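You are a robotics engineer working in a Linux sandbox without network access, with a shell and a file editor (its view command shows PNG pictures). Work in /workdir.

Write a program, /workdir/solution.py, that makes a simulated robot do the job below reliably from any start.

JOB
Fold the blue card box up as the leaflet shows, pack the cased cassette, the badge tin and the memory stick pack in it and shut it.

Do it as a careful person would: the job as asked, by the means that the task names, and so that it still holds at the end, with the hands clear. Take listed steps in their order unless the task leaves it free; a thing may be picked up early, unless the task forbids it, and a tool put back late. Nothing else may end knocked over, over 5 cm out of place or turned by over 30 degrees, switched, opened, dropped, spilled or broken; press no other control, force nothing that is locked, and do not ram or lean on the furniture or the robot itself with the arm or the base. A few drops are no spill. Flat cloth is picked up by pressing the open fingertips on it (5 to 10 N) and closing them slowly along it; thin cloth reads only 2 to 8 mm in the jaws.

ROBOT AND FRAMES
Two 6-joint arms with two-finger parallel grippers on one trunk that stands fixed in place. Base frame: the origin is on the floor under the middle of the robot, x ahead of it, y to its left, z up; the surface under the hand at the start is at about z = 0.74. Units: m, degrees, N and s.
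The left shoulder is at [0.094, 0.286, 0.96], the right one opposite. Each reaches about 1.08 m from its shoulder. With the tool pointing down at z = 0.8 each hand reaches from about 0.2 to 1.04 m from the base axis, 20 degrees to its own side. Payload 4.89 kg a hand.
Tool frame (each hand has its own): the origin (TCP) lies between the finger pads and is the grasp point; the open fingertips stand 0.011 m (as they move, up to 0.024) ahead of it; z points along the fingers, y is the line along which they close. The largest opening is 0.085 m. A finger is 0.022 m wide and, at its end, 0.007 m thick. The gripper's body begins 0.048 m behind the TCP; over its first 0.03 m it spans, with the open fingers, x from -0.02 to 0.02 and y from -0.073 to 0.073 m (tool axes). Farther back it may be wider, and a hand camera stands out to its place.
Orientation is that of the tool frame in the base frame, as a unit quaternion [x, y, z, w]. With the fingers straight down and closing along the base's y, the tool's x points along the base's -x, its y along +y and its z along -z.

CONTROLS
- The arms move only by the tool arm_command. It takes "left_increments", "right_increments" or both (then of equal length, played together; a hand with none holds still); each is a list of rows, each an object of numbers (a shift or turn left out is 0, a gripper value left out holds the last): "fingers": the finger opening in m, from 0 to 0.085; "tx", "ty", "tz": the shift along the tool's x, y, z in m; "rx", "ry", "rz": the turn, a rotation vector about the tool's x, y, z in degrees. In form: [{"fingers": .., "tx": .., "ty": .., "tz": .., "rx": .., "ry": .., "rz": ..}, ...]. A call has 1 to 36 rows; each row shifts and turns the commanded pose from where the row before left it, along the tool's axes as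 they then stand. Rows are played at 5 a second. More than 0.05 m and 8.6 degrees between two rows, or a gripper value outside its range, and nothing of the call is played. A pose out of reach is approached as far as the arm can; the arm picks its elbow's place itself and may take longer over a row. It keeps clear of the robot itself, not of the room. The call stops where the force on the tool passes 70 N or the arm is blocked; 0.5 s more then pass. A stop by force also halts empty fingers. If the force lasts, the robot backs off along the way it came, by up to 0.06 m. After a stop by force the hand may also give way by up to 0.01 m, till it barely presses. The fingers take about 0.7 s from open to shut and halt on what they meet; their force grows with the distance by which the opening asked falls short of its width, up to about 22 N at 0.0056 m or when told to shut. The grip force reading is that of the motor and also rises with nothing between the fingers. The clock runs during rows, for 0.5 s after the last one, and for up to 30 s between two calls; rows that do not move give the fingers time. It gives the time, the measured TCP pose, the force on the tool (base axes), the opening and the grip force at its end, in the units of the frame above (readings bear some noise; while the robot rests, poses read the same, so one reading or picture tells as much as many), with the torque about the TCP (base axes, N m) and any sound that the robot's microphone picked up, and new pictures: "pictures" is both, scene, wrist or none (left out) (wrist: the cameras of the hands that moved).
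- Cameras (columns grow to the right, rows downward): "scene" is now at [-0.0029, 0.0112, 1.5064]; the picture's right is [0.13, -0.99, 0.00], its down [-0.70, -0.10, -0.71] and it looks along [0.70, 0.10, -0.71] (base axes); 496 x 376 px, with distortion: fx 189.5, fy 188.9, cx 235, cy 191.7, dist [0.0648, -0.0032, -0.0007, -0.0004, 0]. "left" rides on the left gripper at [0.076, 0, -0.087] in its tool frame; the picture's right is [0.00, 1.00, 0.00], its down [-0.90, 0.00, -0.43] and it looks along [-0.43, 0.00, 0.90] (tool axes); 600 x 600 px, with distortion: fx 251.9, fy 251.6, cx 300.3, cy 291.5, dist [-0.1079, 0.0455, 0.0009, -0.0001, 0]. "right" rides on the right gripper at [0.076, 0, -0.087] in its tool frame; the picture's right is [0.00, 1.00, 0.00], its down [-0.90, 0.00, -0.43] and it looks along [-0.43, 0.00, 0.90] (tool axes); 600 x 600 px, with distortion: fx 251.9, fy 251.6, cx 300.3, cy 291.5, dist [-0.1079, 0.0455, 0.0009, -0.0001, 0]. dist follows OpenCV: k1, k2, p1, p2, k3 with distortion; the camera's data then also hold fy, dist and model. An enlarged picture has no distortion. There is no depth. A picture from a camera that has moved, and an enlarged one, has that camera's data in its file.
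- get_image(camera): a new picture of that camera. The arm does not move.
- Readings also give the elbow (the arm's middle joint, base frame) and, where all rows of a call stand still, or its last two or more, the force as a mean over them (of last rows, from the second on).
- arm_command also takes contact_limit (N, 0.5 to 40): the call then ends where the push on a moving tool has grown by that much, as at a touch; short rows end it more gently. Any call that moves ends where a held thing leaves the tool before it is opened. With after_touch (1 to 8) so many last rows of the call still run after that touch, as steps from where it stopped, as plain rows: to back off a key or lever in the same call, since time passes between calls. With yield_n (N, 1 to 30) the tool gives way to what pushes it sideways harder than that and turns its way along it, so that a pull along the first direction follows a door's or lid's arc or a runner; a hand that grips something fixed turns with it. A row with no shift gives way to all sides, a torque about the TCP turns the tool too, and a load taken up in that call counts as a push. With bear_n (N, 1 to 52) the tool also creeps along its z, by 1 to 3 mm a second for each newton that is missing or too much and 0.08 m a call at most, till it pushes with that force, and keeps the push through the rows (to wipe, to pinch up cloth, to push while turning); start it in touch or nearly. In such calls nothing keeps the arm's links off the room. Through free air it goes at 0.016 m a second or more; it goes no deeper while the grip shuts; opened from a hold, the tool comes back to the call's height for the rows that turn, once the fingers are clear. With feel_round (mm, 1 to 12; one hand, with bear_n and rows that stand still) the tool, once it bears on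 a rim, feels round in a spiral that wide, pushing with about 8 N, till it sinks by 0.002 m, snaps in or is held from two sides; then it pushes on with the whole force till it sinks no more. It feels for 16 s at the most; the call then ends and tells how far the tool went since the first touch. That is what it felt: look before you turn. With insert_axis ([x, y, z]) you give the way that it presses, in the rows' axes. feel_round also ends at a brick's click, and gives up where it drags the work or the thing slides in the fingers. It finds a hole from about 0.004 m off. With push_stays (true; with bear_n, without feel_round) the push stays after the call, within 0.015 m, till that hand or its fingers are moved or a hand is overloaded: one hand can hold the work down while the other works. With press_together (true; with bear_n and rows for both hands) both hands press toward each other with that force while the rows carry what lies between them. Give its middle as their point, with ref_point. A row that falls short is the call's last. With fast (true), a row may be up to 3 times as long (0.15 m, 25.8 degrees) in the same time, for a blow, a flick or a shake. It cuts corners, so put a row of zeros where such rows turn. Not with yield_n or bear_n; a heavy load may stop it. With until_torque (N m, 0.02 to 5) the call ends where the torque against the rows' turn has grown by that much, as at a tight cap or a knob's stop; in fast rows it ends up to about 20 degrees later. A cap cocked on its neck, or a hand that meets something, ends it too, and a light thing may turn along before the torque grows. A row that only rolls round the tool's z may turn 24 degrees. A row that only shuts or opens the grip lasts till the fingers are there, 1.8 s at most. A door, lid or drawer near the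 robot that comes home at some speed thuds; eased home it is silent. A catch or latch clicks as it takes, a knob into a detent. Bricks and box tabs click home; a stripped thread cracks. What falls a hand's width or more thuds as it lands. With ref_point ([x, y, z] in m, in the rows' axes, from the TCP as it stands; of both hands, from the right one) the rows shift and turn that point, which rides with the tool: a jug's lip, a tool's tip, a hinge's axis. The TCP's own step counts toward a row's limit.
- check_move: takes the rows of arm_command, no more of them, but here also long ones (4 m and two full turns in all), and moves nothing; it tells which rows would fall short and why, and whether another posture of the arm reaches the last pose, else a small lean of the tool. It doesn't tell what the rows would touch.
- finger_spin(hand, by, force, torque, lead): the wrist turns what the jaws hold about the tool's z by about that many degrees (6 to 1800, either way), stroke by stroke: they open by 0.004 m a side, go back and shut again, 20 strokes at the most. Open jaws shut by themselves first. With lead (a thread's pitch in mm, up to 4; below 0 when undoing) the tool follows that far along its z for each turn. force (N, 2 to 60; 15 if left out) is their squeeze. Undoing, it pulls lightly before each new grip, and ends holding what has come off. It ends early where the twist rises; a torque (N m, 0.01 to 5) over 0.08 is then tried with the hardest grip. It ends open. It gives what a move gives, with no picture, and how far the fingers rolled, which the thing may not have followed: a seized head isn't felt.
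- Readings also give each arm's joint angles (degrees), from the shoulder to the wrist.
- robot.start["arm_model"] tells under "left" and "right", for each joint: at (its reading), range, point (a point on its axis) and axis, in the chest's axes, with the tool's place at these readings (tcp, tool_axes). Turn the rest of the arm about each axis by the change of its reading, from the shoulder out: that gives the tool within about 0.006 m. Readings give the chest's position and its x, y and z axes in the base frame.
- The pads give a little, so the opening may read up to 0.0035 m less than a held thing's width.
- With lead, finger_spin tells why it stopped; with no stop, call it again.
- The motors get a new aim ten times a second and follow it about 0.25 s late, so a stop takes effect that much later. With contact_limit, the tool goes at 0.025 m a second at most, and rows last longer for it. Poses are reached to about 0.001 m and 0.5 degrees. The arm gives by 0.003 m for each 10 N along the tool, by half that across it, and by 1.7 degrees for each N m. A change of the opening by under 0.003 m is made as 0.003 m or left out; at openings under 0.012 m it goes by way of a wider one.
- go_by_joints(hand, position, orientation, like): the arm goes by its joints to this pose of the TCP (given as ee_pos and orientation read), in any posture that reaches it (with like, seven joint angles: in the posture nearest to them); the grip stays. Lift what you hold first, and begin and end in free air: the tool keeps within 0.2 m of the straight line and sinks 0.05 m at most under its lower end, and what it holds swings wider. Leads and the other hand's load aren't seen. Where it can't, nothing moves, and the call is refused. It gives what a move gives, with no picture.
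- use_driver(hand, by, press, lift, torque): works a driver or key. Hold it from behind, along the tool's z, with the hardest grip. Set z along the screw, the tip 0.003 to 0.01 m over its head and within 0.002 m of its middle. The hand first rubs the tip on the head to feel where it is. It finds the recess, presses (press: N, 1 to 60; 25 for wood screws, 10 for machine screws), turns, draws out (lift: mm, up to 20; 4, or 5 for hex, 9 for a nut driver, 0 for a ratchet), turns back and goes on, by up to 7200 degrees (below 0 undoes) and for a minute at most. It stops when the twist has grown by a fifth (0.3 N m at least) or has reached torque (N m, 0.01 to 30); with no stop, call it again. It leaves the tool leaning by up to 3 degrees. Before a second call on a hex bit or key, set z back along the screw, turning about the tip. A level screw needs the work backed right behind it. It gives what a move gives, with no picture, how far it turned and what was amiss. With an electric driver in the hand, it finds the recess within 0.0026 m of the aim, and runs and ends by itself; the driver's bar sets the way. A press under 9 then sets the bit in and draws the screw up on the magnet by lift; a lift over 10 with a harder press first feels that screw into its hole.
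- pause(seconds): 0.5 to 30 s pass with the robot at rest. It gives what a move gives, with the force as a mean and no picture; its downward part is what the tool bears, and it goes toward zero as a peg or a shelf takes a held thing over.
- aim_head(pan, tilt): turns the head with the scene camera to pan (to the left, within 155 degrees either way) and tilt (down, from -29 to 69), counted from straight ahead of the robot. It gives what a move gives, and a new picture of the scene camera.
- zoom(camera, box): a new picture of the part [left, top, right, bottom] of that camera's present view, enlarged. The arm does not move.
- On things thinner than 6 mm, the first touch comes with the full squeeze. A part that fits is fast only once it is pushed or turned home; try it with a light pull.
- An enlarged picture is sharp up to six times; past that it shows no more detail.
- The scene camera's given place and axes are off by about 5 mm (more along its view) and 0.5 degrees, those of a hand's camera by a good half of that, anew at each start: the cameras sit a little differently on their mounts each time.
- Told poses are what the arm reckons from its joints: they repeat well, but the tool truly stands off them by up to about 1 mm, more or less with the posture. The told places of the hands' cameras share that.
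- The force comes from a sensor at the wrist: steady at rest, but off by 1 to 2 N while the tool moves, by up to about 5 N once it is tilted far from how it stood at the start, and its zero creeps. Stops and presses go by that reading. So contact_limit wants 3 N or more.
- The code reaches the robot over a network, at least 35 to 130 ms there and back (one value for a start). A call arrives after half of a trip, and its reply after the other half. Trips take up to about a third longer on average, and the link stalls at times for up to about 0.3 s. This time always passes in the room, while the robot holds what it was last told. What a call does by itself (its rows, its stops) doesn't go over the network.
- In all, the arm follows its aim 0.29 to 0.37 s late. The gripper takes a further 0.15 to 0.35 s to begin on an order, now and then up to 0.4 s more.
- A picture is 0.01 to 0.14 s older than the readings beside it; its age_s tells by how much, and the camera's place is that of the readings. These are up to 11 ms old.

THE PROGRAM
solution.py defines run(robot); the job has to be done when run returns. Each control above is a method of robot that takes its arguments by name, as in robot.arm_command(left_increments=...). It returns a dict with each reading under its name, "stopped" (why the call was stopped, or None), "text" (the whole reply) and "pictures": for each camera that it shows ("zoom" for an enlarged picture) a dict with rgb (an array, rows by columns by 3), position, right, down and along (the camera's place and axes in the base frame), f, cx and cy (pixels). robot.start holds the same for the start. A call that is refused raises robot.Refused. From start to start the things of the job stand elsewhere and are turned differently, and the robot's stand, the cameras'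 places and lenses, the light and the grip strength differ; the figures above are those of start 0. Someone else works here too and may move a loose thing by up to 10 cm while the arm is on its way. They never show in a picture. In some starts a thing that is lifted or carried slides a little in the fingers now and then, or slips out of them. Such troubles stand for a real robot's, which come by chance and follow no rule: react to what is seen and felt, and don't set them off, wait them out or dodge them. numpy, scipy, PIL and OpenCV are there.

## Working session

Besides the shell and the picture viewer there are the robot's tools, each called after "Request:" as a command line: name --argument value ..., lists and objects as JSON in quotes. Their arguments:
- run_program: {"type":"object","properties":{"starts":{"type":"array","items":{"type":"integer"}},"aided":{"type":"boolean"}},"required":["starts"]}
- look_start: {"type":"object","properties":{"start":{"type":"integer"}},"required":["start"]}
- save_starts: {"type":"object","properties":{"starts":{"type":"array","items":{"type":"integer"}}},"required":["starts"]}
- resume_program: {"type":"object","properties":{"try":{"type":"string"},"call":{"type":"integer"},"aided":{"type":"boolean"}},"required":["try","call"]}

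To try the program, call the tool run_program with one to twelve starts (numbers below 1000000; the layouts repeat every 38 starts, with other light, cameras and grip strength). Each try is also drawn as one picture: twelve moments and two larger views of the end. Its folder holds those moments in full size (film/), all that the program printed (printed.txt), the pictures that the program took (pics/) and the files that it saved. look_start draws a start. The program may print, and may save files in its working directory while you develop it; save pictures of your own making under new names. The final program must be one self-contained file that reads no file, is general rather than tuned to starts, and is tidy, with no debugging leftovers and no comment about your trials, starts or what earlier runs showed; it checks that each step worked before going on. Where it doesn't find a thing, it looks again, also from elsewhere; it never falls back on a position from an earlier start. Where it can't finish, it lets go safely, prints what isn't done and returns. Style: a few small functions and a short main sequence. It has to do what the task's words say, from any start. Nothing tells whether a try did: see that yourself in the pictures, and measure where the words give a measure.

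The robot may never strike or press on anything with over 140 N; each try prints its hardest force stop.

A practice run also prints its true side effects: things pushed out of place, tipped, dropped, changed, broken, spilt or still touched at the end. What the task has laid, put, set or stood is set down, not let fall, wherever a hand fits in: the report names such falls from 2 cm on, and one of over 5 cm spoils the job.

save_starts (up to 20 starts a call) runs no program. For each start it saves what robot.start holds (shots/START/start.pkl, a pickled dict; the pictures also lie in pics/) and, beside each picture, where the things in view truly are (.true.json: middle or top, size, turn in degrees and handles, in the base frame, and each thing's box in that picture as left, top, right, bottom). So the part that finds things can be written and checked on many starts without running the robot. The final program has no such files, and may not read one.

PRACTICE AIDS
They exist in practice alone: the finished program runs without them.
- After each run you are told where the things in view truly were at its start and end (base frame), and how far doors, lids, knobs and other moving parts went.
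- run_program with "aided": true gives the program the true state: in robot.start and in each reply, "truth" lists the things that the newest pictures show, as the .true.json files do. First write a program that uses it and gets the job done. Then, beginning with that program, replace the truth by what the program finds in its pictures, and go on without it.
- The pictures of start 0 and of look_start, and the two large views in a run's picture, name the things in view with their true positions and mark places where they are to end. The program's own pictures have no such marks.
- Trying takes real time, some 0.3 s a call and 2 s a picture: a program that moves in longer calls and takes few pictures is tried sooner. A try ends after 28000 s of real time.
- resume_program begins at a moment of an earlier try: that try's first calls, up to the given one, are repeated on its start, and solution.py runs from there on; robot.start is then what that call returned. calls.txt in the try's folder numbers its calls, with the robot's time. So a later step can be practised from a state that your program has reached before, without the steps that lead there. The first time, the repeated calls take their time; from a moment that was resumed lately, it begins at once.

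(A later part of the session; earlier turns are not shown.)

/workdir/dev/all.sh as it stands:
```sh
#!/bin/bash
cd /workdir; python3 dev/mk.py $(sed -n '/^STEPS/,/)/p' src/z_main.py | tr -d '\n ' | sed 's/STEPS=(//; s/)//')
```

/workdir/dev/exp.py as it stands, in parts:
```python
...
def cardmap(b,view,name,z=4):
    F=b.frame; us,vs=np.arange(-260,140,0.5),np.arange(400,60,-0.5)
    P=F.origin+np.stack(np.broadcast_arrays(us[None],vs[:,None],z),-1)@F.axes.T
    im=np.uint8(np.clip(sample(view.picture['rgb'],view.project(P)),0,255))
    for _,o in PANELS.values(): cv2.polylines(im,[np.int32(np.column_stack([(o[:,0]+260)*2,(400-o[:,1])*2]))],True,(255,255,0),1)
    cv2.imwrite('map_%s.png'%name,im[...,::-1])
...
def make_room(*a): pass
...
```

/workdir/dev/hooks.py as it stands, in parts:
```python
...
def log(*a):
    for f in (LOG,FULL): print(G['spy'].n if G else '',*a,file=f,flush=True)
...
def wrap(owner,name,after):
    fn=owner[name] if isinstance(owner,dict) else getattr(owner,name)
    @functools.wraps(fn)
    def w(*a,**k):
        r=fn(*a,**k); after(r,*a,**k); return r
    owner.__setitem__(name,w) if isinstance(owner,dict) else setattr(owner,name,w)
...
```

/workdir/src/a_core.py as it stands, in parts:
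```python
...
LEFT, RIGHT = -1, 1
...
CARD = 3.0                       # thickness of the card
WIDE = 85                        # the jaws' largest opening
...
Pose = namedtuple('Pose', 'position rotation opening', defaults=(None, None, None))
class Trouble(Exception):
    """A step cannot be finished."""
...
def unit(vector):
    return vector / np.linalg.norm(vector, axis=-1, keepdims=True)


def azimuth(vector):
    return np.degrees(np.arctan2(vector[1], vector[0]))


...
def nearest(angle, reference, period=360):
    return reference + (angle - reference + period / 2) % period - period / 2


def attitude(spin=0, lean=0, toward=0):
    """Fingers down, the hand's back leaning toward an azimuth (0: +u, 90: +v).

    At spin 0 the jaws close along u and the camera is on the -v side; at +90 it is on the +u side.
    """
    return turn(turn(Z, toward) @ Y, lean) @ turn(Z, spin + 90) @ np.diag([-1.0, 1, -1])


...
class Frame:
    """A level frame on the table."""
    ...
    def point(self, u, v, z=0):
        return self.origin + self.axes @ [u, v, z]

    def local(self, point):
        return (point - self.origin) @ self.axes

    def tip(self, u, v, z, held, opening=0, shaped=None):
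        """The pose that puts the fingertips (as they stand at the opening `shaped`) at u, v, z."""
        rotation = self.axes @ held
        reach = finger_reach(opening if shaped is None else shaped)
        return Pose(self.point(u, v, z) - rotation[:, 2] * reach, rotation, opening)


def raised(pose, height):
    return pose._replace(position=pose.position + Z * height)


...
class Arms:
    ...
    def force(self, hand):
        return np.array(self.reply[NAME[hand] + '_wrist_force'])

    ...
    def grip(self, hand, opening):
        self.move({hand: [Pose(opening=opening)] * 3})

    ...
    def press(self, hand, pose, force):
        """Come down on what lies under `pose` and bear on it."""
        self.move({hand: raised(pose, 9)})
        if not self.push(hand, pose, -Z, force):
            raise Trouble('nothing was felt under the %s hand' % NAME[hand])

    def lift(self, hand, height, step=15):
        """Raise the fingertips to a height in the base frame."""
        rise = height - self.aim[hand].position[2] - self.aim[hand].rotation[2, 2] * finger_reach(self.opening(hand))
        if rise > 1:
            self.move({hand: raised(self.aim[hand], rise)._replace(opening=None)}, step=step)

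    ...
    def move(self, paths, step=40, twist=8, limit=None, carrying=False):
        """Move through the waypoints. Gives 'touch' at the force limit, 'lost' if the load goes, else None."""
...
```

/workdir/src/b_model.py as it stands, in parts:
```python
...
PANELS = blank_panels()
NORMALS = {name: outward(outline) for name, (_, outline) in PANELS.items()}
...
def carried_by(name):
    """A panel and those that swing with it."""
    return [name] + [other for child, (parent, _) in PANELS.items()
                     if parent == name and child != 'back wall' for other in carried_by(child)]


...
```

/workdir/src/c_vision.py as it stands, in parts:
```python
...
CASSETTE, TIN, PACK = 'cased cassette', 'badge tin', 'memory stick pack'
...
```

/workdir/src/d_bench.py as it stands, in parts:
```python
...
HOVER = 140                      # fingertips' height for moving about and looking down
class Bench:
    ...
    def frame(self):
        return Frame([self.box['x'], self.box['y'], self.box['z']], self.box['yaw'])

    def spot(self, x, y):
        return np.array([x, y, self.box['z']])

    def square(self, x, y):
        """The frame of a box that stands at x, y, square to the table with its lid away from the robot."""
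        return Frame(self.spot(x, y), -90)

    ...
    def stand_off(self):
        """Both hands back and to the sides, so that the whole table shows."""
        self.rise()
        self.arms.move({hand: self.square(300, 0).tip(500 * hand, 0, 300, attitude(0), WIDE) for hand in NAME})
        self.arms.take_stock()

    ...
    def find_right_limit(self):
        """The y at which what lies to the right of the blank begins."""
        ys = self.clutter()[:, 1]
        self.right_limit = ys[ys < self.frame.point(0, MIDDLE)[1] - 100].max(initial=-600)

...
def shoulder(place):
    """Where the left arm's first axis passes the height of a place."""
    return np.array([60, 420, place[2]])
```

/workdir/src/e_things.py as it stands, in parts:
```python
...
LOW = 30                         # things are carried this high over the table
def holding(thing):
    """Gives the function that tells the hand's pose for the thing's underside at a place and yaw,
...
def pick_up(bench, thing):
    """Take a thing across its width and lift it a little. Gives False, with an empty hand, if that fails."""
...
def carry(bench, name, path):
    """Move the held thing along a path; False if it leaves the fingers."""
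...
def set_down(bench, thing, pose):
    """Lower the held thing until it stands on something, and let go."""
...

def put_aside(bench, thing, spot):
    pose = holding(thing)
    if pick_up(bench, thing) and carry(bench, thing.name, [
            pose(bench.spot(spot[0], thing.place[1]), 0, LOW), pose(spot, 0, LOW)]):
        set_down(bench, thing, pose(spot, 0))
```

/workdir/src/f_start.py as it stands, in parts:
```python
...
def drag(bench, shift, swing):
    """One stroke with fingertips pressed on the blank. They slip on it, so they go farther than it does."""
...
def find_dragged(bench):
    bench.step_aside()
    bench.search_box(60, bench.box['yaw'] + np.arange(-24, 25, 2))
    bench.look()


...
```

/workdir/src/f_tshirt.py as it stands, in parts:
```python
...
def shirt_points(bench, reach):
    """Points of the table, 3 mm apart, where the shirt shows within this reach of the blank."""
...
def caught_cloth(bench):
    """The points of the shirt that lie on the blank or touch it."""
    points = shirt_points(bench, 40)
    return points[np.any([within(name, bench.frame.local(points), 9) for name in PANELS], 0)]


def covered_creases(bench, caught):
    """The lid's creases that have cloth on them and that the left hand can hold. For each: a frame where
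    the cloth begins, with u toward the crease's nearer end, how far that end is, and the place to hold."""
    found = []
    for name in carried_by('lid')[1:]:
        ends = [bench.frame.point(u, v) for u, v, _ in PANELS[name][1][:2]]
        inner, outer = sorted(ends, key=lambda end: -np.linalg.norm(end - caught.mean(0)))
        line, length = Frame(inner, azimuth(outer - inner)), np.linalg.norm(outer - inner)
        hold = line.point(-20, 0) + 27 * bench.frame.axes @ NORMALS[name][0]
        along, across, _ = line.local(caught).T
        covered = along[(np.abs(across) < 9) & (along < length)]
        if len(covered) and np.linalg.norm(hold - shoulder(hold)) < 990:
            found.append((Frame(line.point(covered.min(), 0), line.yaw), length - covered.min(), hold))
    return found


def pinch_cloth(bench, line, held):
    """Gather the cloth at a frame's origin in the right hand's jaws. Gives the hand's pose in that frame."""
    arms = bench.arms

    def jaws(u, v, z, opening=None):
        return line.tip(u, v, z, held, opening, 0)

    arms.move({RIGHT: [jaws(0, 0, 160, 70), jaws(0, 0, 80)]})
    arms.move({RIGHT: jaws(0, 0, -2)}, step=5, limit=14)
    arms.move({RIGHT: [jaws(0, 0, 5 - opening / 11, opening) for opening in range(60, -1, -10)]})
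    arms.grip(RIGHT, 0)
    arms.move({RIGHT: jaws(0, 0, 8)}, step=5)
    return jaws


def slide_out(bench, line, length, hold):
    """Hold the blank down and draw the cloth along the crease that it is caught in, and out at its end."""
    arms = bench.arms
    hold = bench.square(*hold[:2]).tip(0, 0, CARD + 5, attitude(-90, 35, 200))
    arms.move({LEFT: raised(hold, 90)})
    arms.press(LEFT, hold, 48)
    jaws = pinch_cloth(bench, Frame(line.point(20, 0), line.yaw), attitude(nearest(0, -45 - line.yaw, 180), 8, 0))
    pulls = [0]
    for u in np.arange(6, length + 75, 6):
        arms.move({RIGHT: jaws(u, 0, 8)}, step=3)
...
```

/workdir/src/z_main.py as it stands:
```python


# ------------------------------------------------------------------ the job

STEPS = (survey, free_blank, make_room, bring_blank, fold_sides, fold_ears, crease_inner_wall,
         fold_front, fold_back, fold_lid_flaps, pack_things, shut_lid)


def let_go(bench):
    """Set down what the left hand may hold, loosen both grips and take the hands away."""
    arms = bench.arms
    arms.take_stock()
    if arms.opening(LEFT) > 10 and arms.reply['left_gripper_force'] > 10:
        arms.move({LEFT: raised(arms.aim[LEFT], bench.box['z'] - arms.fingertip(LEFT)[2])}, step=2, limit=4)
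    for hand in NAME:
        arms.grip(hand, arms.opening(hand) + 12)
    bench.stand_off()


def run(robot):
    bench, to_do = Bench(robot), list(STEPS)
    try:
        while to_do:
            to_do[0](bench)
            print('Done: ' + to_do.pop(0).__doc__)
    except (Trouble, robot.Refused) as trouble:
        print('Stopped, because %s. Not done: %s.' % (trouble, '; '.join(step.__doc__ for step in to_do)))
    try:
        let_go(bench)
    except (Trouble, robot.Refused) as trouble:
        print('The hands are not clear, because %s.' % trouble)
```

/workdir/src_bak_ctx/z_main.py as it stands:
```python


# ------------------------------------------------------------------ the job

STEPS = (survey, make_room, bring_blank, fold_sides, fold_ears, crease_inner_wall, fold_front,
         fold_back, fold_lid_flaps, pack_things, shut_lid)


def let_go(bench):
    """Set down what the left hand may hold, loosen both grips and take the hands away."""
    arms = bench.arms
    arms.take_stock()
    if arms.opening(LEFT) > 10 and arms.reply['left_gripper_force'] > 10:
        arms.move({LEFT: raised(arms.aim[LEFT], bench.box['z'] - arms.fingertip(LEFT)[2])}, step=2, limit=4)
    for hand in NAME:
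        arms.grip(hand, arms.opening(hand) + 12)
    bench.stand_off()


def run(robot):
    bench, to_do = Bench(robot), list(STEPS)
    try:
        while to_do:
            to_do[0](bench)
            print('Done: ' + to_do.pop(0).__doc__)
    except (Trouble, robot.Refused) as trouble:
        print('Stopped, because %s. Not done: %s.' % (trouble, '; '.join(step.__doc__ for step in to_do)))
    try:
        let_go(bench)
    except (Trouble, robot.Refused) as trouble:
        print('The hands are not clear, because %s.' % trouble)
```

```bash
cd /workdir; python3 - <<'EOF'
s=open('src/e_things.py').read()
a=s.index('def put_aside')
s=s[:a]+'''def put_aside(bench, thing, spot):
    """Carry a thing to a spot by the table's front edge: low, unless the cassette stands in the way."""
    pose, corner = holding(thing), bench.spot(spot[0], thing.place[1])
    way = np.vstack([np.linspace(thing.place, corner), np.linspace(corner, spot)])
    barred = thing.name != CASSETTE and np.linalg.norm((way - bench.last_seen[CASSETTE]) / [100, 55, 1], axis=1).min() < 1
    height = 80 if barred else LOW
    if pick_up(bench, thing) and carry(bench, thing.name, [
            pose(thing.place, thing.yaw, height), pose(corner, 0, height), pose(spot, 0, height)]):
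        set_down(bench, thing, pose(spot, 0))
'''
open('src/e_things.py','w').write(s)

s=open('src/f_tshirt.py').read()
a=s.index('def covered_creases')
s=s[:a]+'''def covered_creases(bench, caught):
    """The lid's creases that have cloth on them and that the left hand can hold. For each: a frame where
    the cloth begins, with u toward the crease's nearer end, how far that end is, and the place to hold."""
    for name in carried_by('lid')[1:]:
        ends = [bench.frame.point(u, v) for u, v, _ in PANELS[name][1][:2]]
        inner, outer = sorted(ends, key=lambda end: -np.linalg.norm(end - caught.mean(0)))
        line, length = Frame(inner, azimuth(outer - inner)), np.linalg.norm(outer - inner)
        along, across, _ = line.local(caught).T
        start = along[np.abs(across) < 9].min(initial=length)
        holds = [line.point(u, 0) + 28 * bench.frame.axes @ NORMALS[name][0] for u in np.arange(-5, start - 45, 10)]
        holds = [hold for hold in holds if np.linalg.norm(hold - shoulder(hold)) < 990]
        if start < length and holds:
            yield Frame(line.point(start, 0), line.yaw), length - start, holds[0]


def pinch_cloth(bench, line, held):
    """Gather the cloth at a frame's origin in the right hand's jaws. Gives the hand's pose along that frame."""
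    arms = bench.arms

    def jaws(u, z, opening=None):
        return line.tip(u, 0, z, held, opening, 0)

    arms.move({RIGHT: [jaws(0, 160, 70), jaws(0, 80)]})
    arms.move({RIGHT: jaws(0, -2)}, step=5, limit=14)
    arms.move({RIGHT: [jaws(0, 5 - opening / 11, opening) for opening in range(60, -1, -10)]})
    arms.grip(RIGHT, 0)
    arms.move({RIGHT: jaws(0, 8)}, step=5)
    return jaws


def slide_out(bench, line, length, hold):
    """Hold the blank down and draw the cloth along the crease that it is caught in, and out at its end."""
    arms, hold = bench.arms, bench.square(*hold[:2]).tip(0, 0, CARD + 5, attitude(-90, 35, 200))
    jaws = pinch_cloth(bench, Frame(line.point(20, 0), line.yaw), attitude(nearest(0, -45 - line.yaw, 180), 8, 0))
    arms.move({LEFT: raised(hold, 90)})
    arms.press(LEFT, hold, 42)
    for u in np.arange(8, length + 50, 8):
        arms.move({RIGHT: jaws(u, 8)}, step=3)
        pull = np.linalg.norm(arms.force(RIGHT))
        if pull > 34 or (u > length and pull < 3):
            break
    arms.move({RIGHT: jaws(max(u - 1.5 * pull, 0), 10)}, step=5)
    arms.grip(RIGHT, 60)
    arms.lift(RIGHT, bench.box['z'] + HOVER)
    arms.move({LEFT: raised(hold, 8)}, step=3)


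def return_shirt(bench, home):
    """Draw the shirt back until its middle is about where it was."""
    for _ in range(4):
        middle = shirt_points(bench, 400).mean(0)
        off = home - middle
        if np.linalg.norm(off) < 32:
            return
        jaws = pinch_cloth(bench, bench.square(*(middle + 30 * unit(off))[:2]), attitude(0))
        bench.arms.move({RIGHT: Pose(jaws(0, 20).position + unit(off) * min(np.linalg.norm(off), 90))},
                        step=8, limit=15)
        bench.arms.grip(RIGHT, WIDE)
        bench.stand_off()


def free_blank(bench):
    """get the blank clear of the shirt"""
    bench.stand_off()
    caught = caught_cloth(bench)
    if not len(caught):
        return
    home = shirt_points(bench, 400).mean(0)
    for attempt in range(6):
        crease, away = next(covered_creases(bench, caught), None), unit(caught.mean(0) - home)
        if attempt and crease:
            slide_out(bench, *crease)
        else:
            make_room(bench, 70 if attempt else 170)
            drag(bench, 55 * away, 0)
        find_dragged(bench)
        bench.stand_off()
        caught = caught_cloth(bench)
        if not len(caught):
            break
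    return_shirt(bench, home)
    if len(caught):
        raise Trouble('the shirt does not come off the blank')
    bench.find_right_limit()
'''
open('src/f_tshirt.py','w').write(s)
EOF
cat > dev/exp_log.py <<'EOF'
wrap(globals(),'caught_cloth',lambda r,b:(log('caught',len(r),b.frame.local(r).mean(0)[:2] if len(r) else ''),CM.append('c%d'%len(CM)),cardmap(b,G['view'],CM[-1]),cv2.imwrite('cards.png',np.hstack([cv2.resize(cv2.imread('map_%s.png'%n),(400,340),interpolation=cv2.INTER_AREA) for n in CM[-5:]]))))
wrap(globals(),'shirt_points',lambda r,b,reach:reach>100 and log('teal',len(r),r.mean(0)[:2]))
wrap(globals(),'drag',lambda r,b,s,w:log('drag',s[:2],round(w)))
wrap(globals(),'slide_out',lambda r,b,l,n,h:log('slid',b.frame.local(l.origin)[:2],round(n),b.frame.local(h)[:2]))
CM=[]
EOF
sed -n '/^def cardmap/,/^def rview/p' dev/hooks.py | head -3; grep -n "def cardmap" dev/*.py; cat dev/lg.sh dev/lg2.sh; cat dev/lay.py
```

```text
dev/exp.py:17:def cardmap(b,view,name,z=4):
dev/exp_base.py:17:def cardmap(b,view,name,z=4):
dev/exp_fast.py:17:def cardmap(b,view,name,z=4):
dev/exp_free.py:17:def cardmap(b,view,name,z=4):
#!/bin/bash
# lg.sh [run_start] [file]
if [ -z "$1" ] || [ "$1" = last ]; then n=$(ls /workdir/runs | tail -1 | cut -c1-3); ds=$(ls -d /workdir/runs/${n}_*); else ds=$(ls -d /workdir/runs/$(printf %03d ${1%%_*})_start$( [[ $1 == *_* ]] && echo ${1##*_} || echo '*')); fi
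for d in $ds; do echo "### $(basename $d)"; cat $d/${2:-log}.txt; done
#!/bin/bash
/workdir/dev/lg.sh | sed 's/fw=.. //; s/iw=.. //; s/[lr][bf]e=.. //g; s/[lr]s=.. //g; s/wt=..//' | cut -c1-330
import sys; sys.path.insert(0,'dev')
from vis0 import *
half=[(91.5,-172.5),(94.5,-128.3),(98.7,-122),(98.7,-76.5),(100.5,-76),(100.5,-132.5),(130.5,-132.5),(140.7,-112),(142,-73.5),(142,73.5),(140.7,105),(130.5,125.5),(93,128),(100,130),(108,135),(117,144),(125,158),(130.3,169),(130.3,245),(93,259),(87.7,265.5),(77,303.3)]
out=np.array(half+[(-u,v) for u,v in half[::-1]])/1000
ims=[]
for s in range(20):
    c=load('shots/%d/pics/000_scene'%s); T=json.load(open('shots/%d/pics/000_scene.true.json'%s))
    T=T if isinstance(T,list) else T.get('things',T); T={t['name']:t for t in T}
    im=rect(c,(0,0),-90,0.74,(-0.55,0.65),(0.3,1.15),0.003)
    px=lambda p:np.c_[(-p[:,1]+0.55)/0.003,(1.15-p[:,0])/0.003].astype(np.int32)
    b=T['blue card box']; a=np.radians(b['yaw']); R=np.array([[np.cos(a),-np.sin(a)],[np.sin(a),np.cos(a)]])
    cv2.polylines(im,[px(out@R.T+b['centre'][:2])],True,(255,255,0),1)
    cv2.putText(im,'%d yaw %d'%(s,b['yaw']),(5,275),0,0.6,(255,255,255),2)
    ims.append(im[:283,:400])
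Image.fromarray(np.vstack([np.hstack(ims[i:i+4]) for i in range(0,20,4)])).save('pics/m.png')
```

```bash
cd /workdir; (sed -n '/^def cardmap/,/^def rview/p' dev/exp_base.py | head -6; cat dev/exp_log.py) > dev/exp.py; cp dev/exp.py dev/exp_log_full.py; head -8 dev/exp.py | cut -c1-100; EXP=1 bash dev/all.sh; python3 -m py_compile solution.py
```

```text
def cardmap(b,view,name,z=4):
    F=b.frame; us,vs=np.arange(-260,140,0.5),np.arange(400,60,-0.5)
    P=F.origin+np.stack(np.broadcast_arrays(us[None],vs[:,None],z),-1)@F.axes.T
    im=np.uint8(np.clip(sample(view.picture['rgb'],view.project(P)),0,255))
    for _,o in PANELS.values(): cv2.polylines(im,[np.int32(np.column_stack([(o[:,0]+260)*2,(400-o[:,
    cv2.imwrite('map_%s.png'%name,im[...,::-1])
wrap(globals(),'caught_cloth',lambda r,b:(log('caught',len(r),b.frame.local(r).mean(0)[:2] if len(r)
wrap(globals(),'shirt_points',lambda r,b,reach:reach>100 and log('teal',len(r),r.mean(0)[:2]))
```

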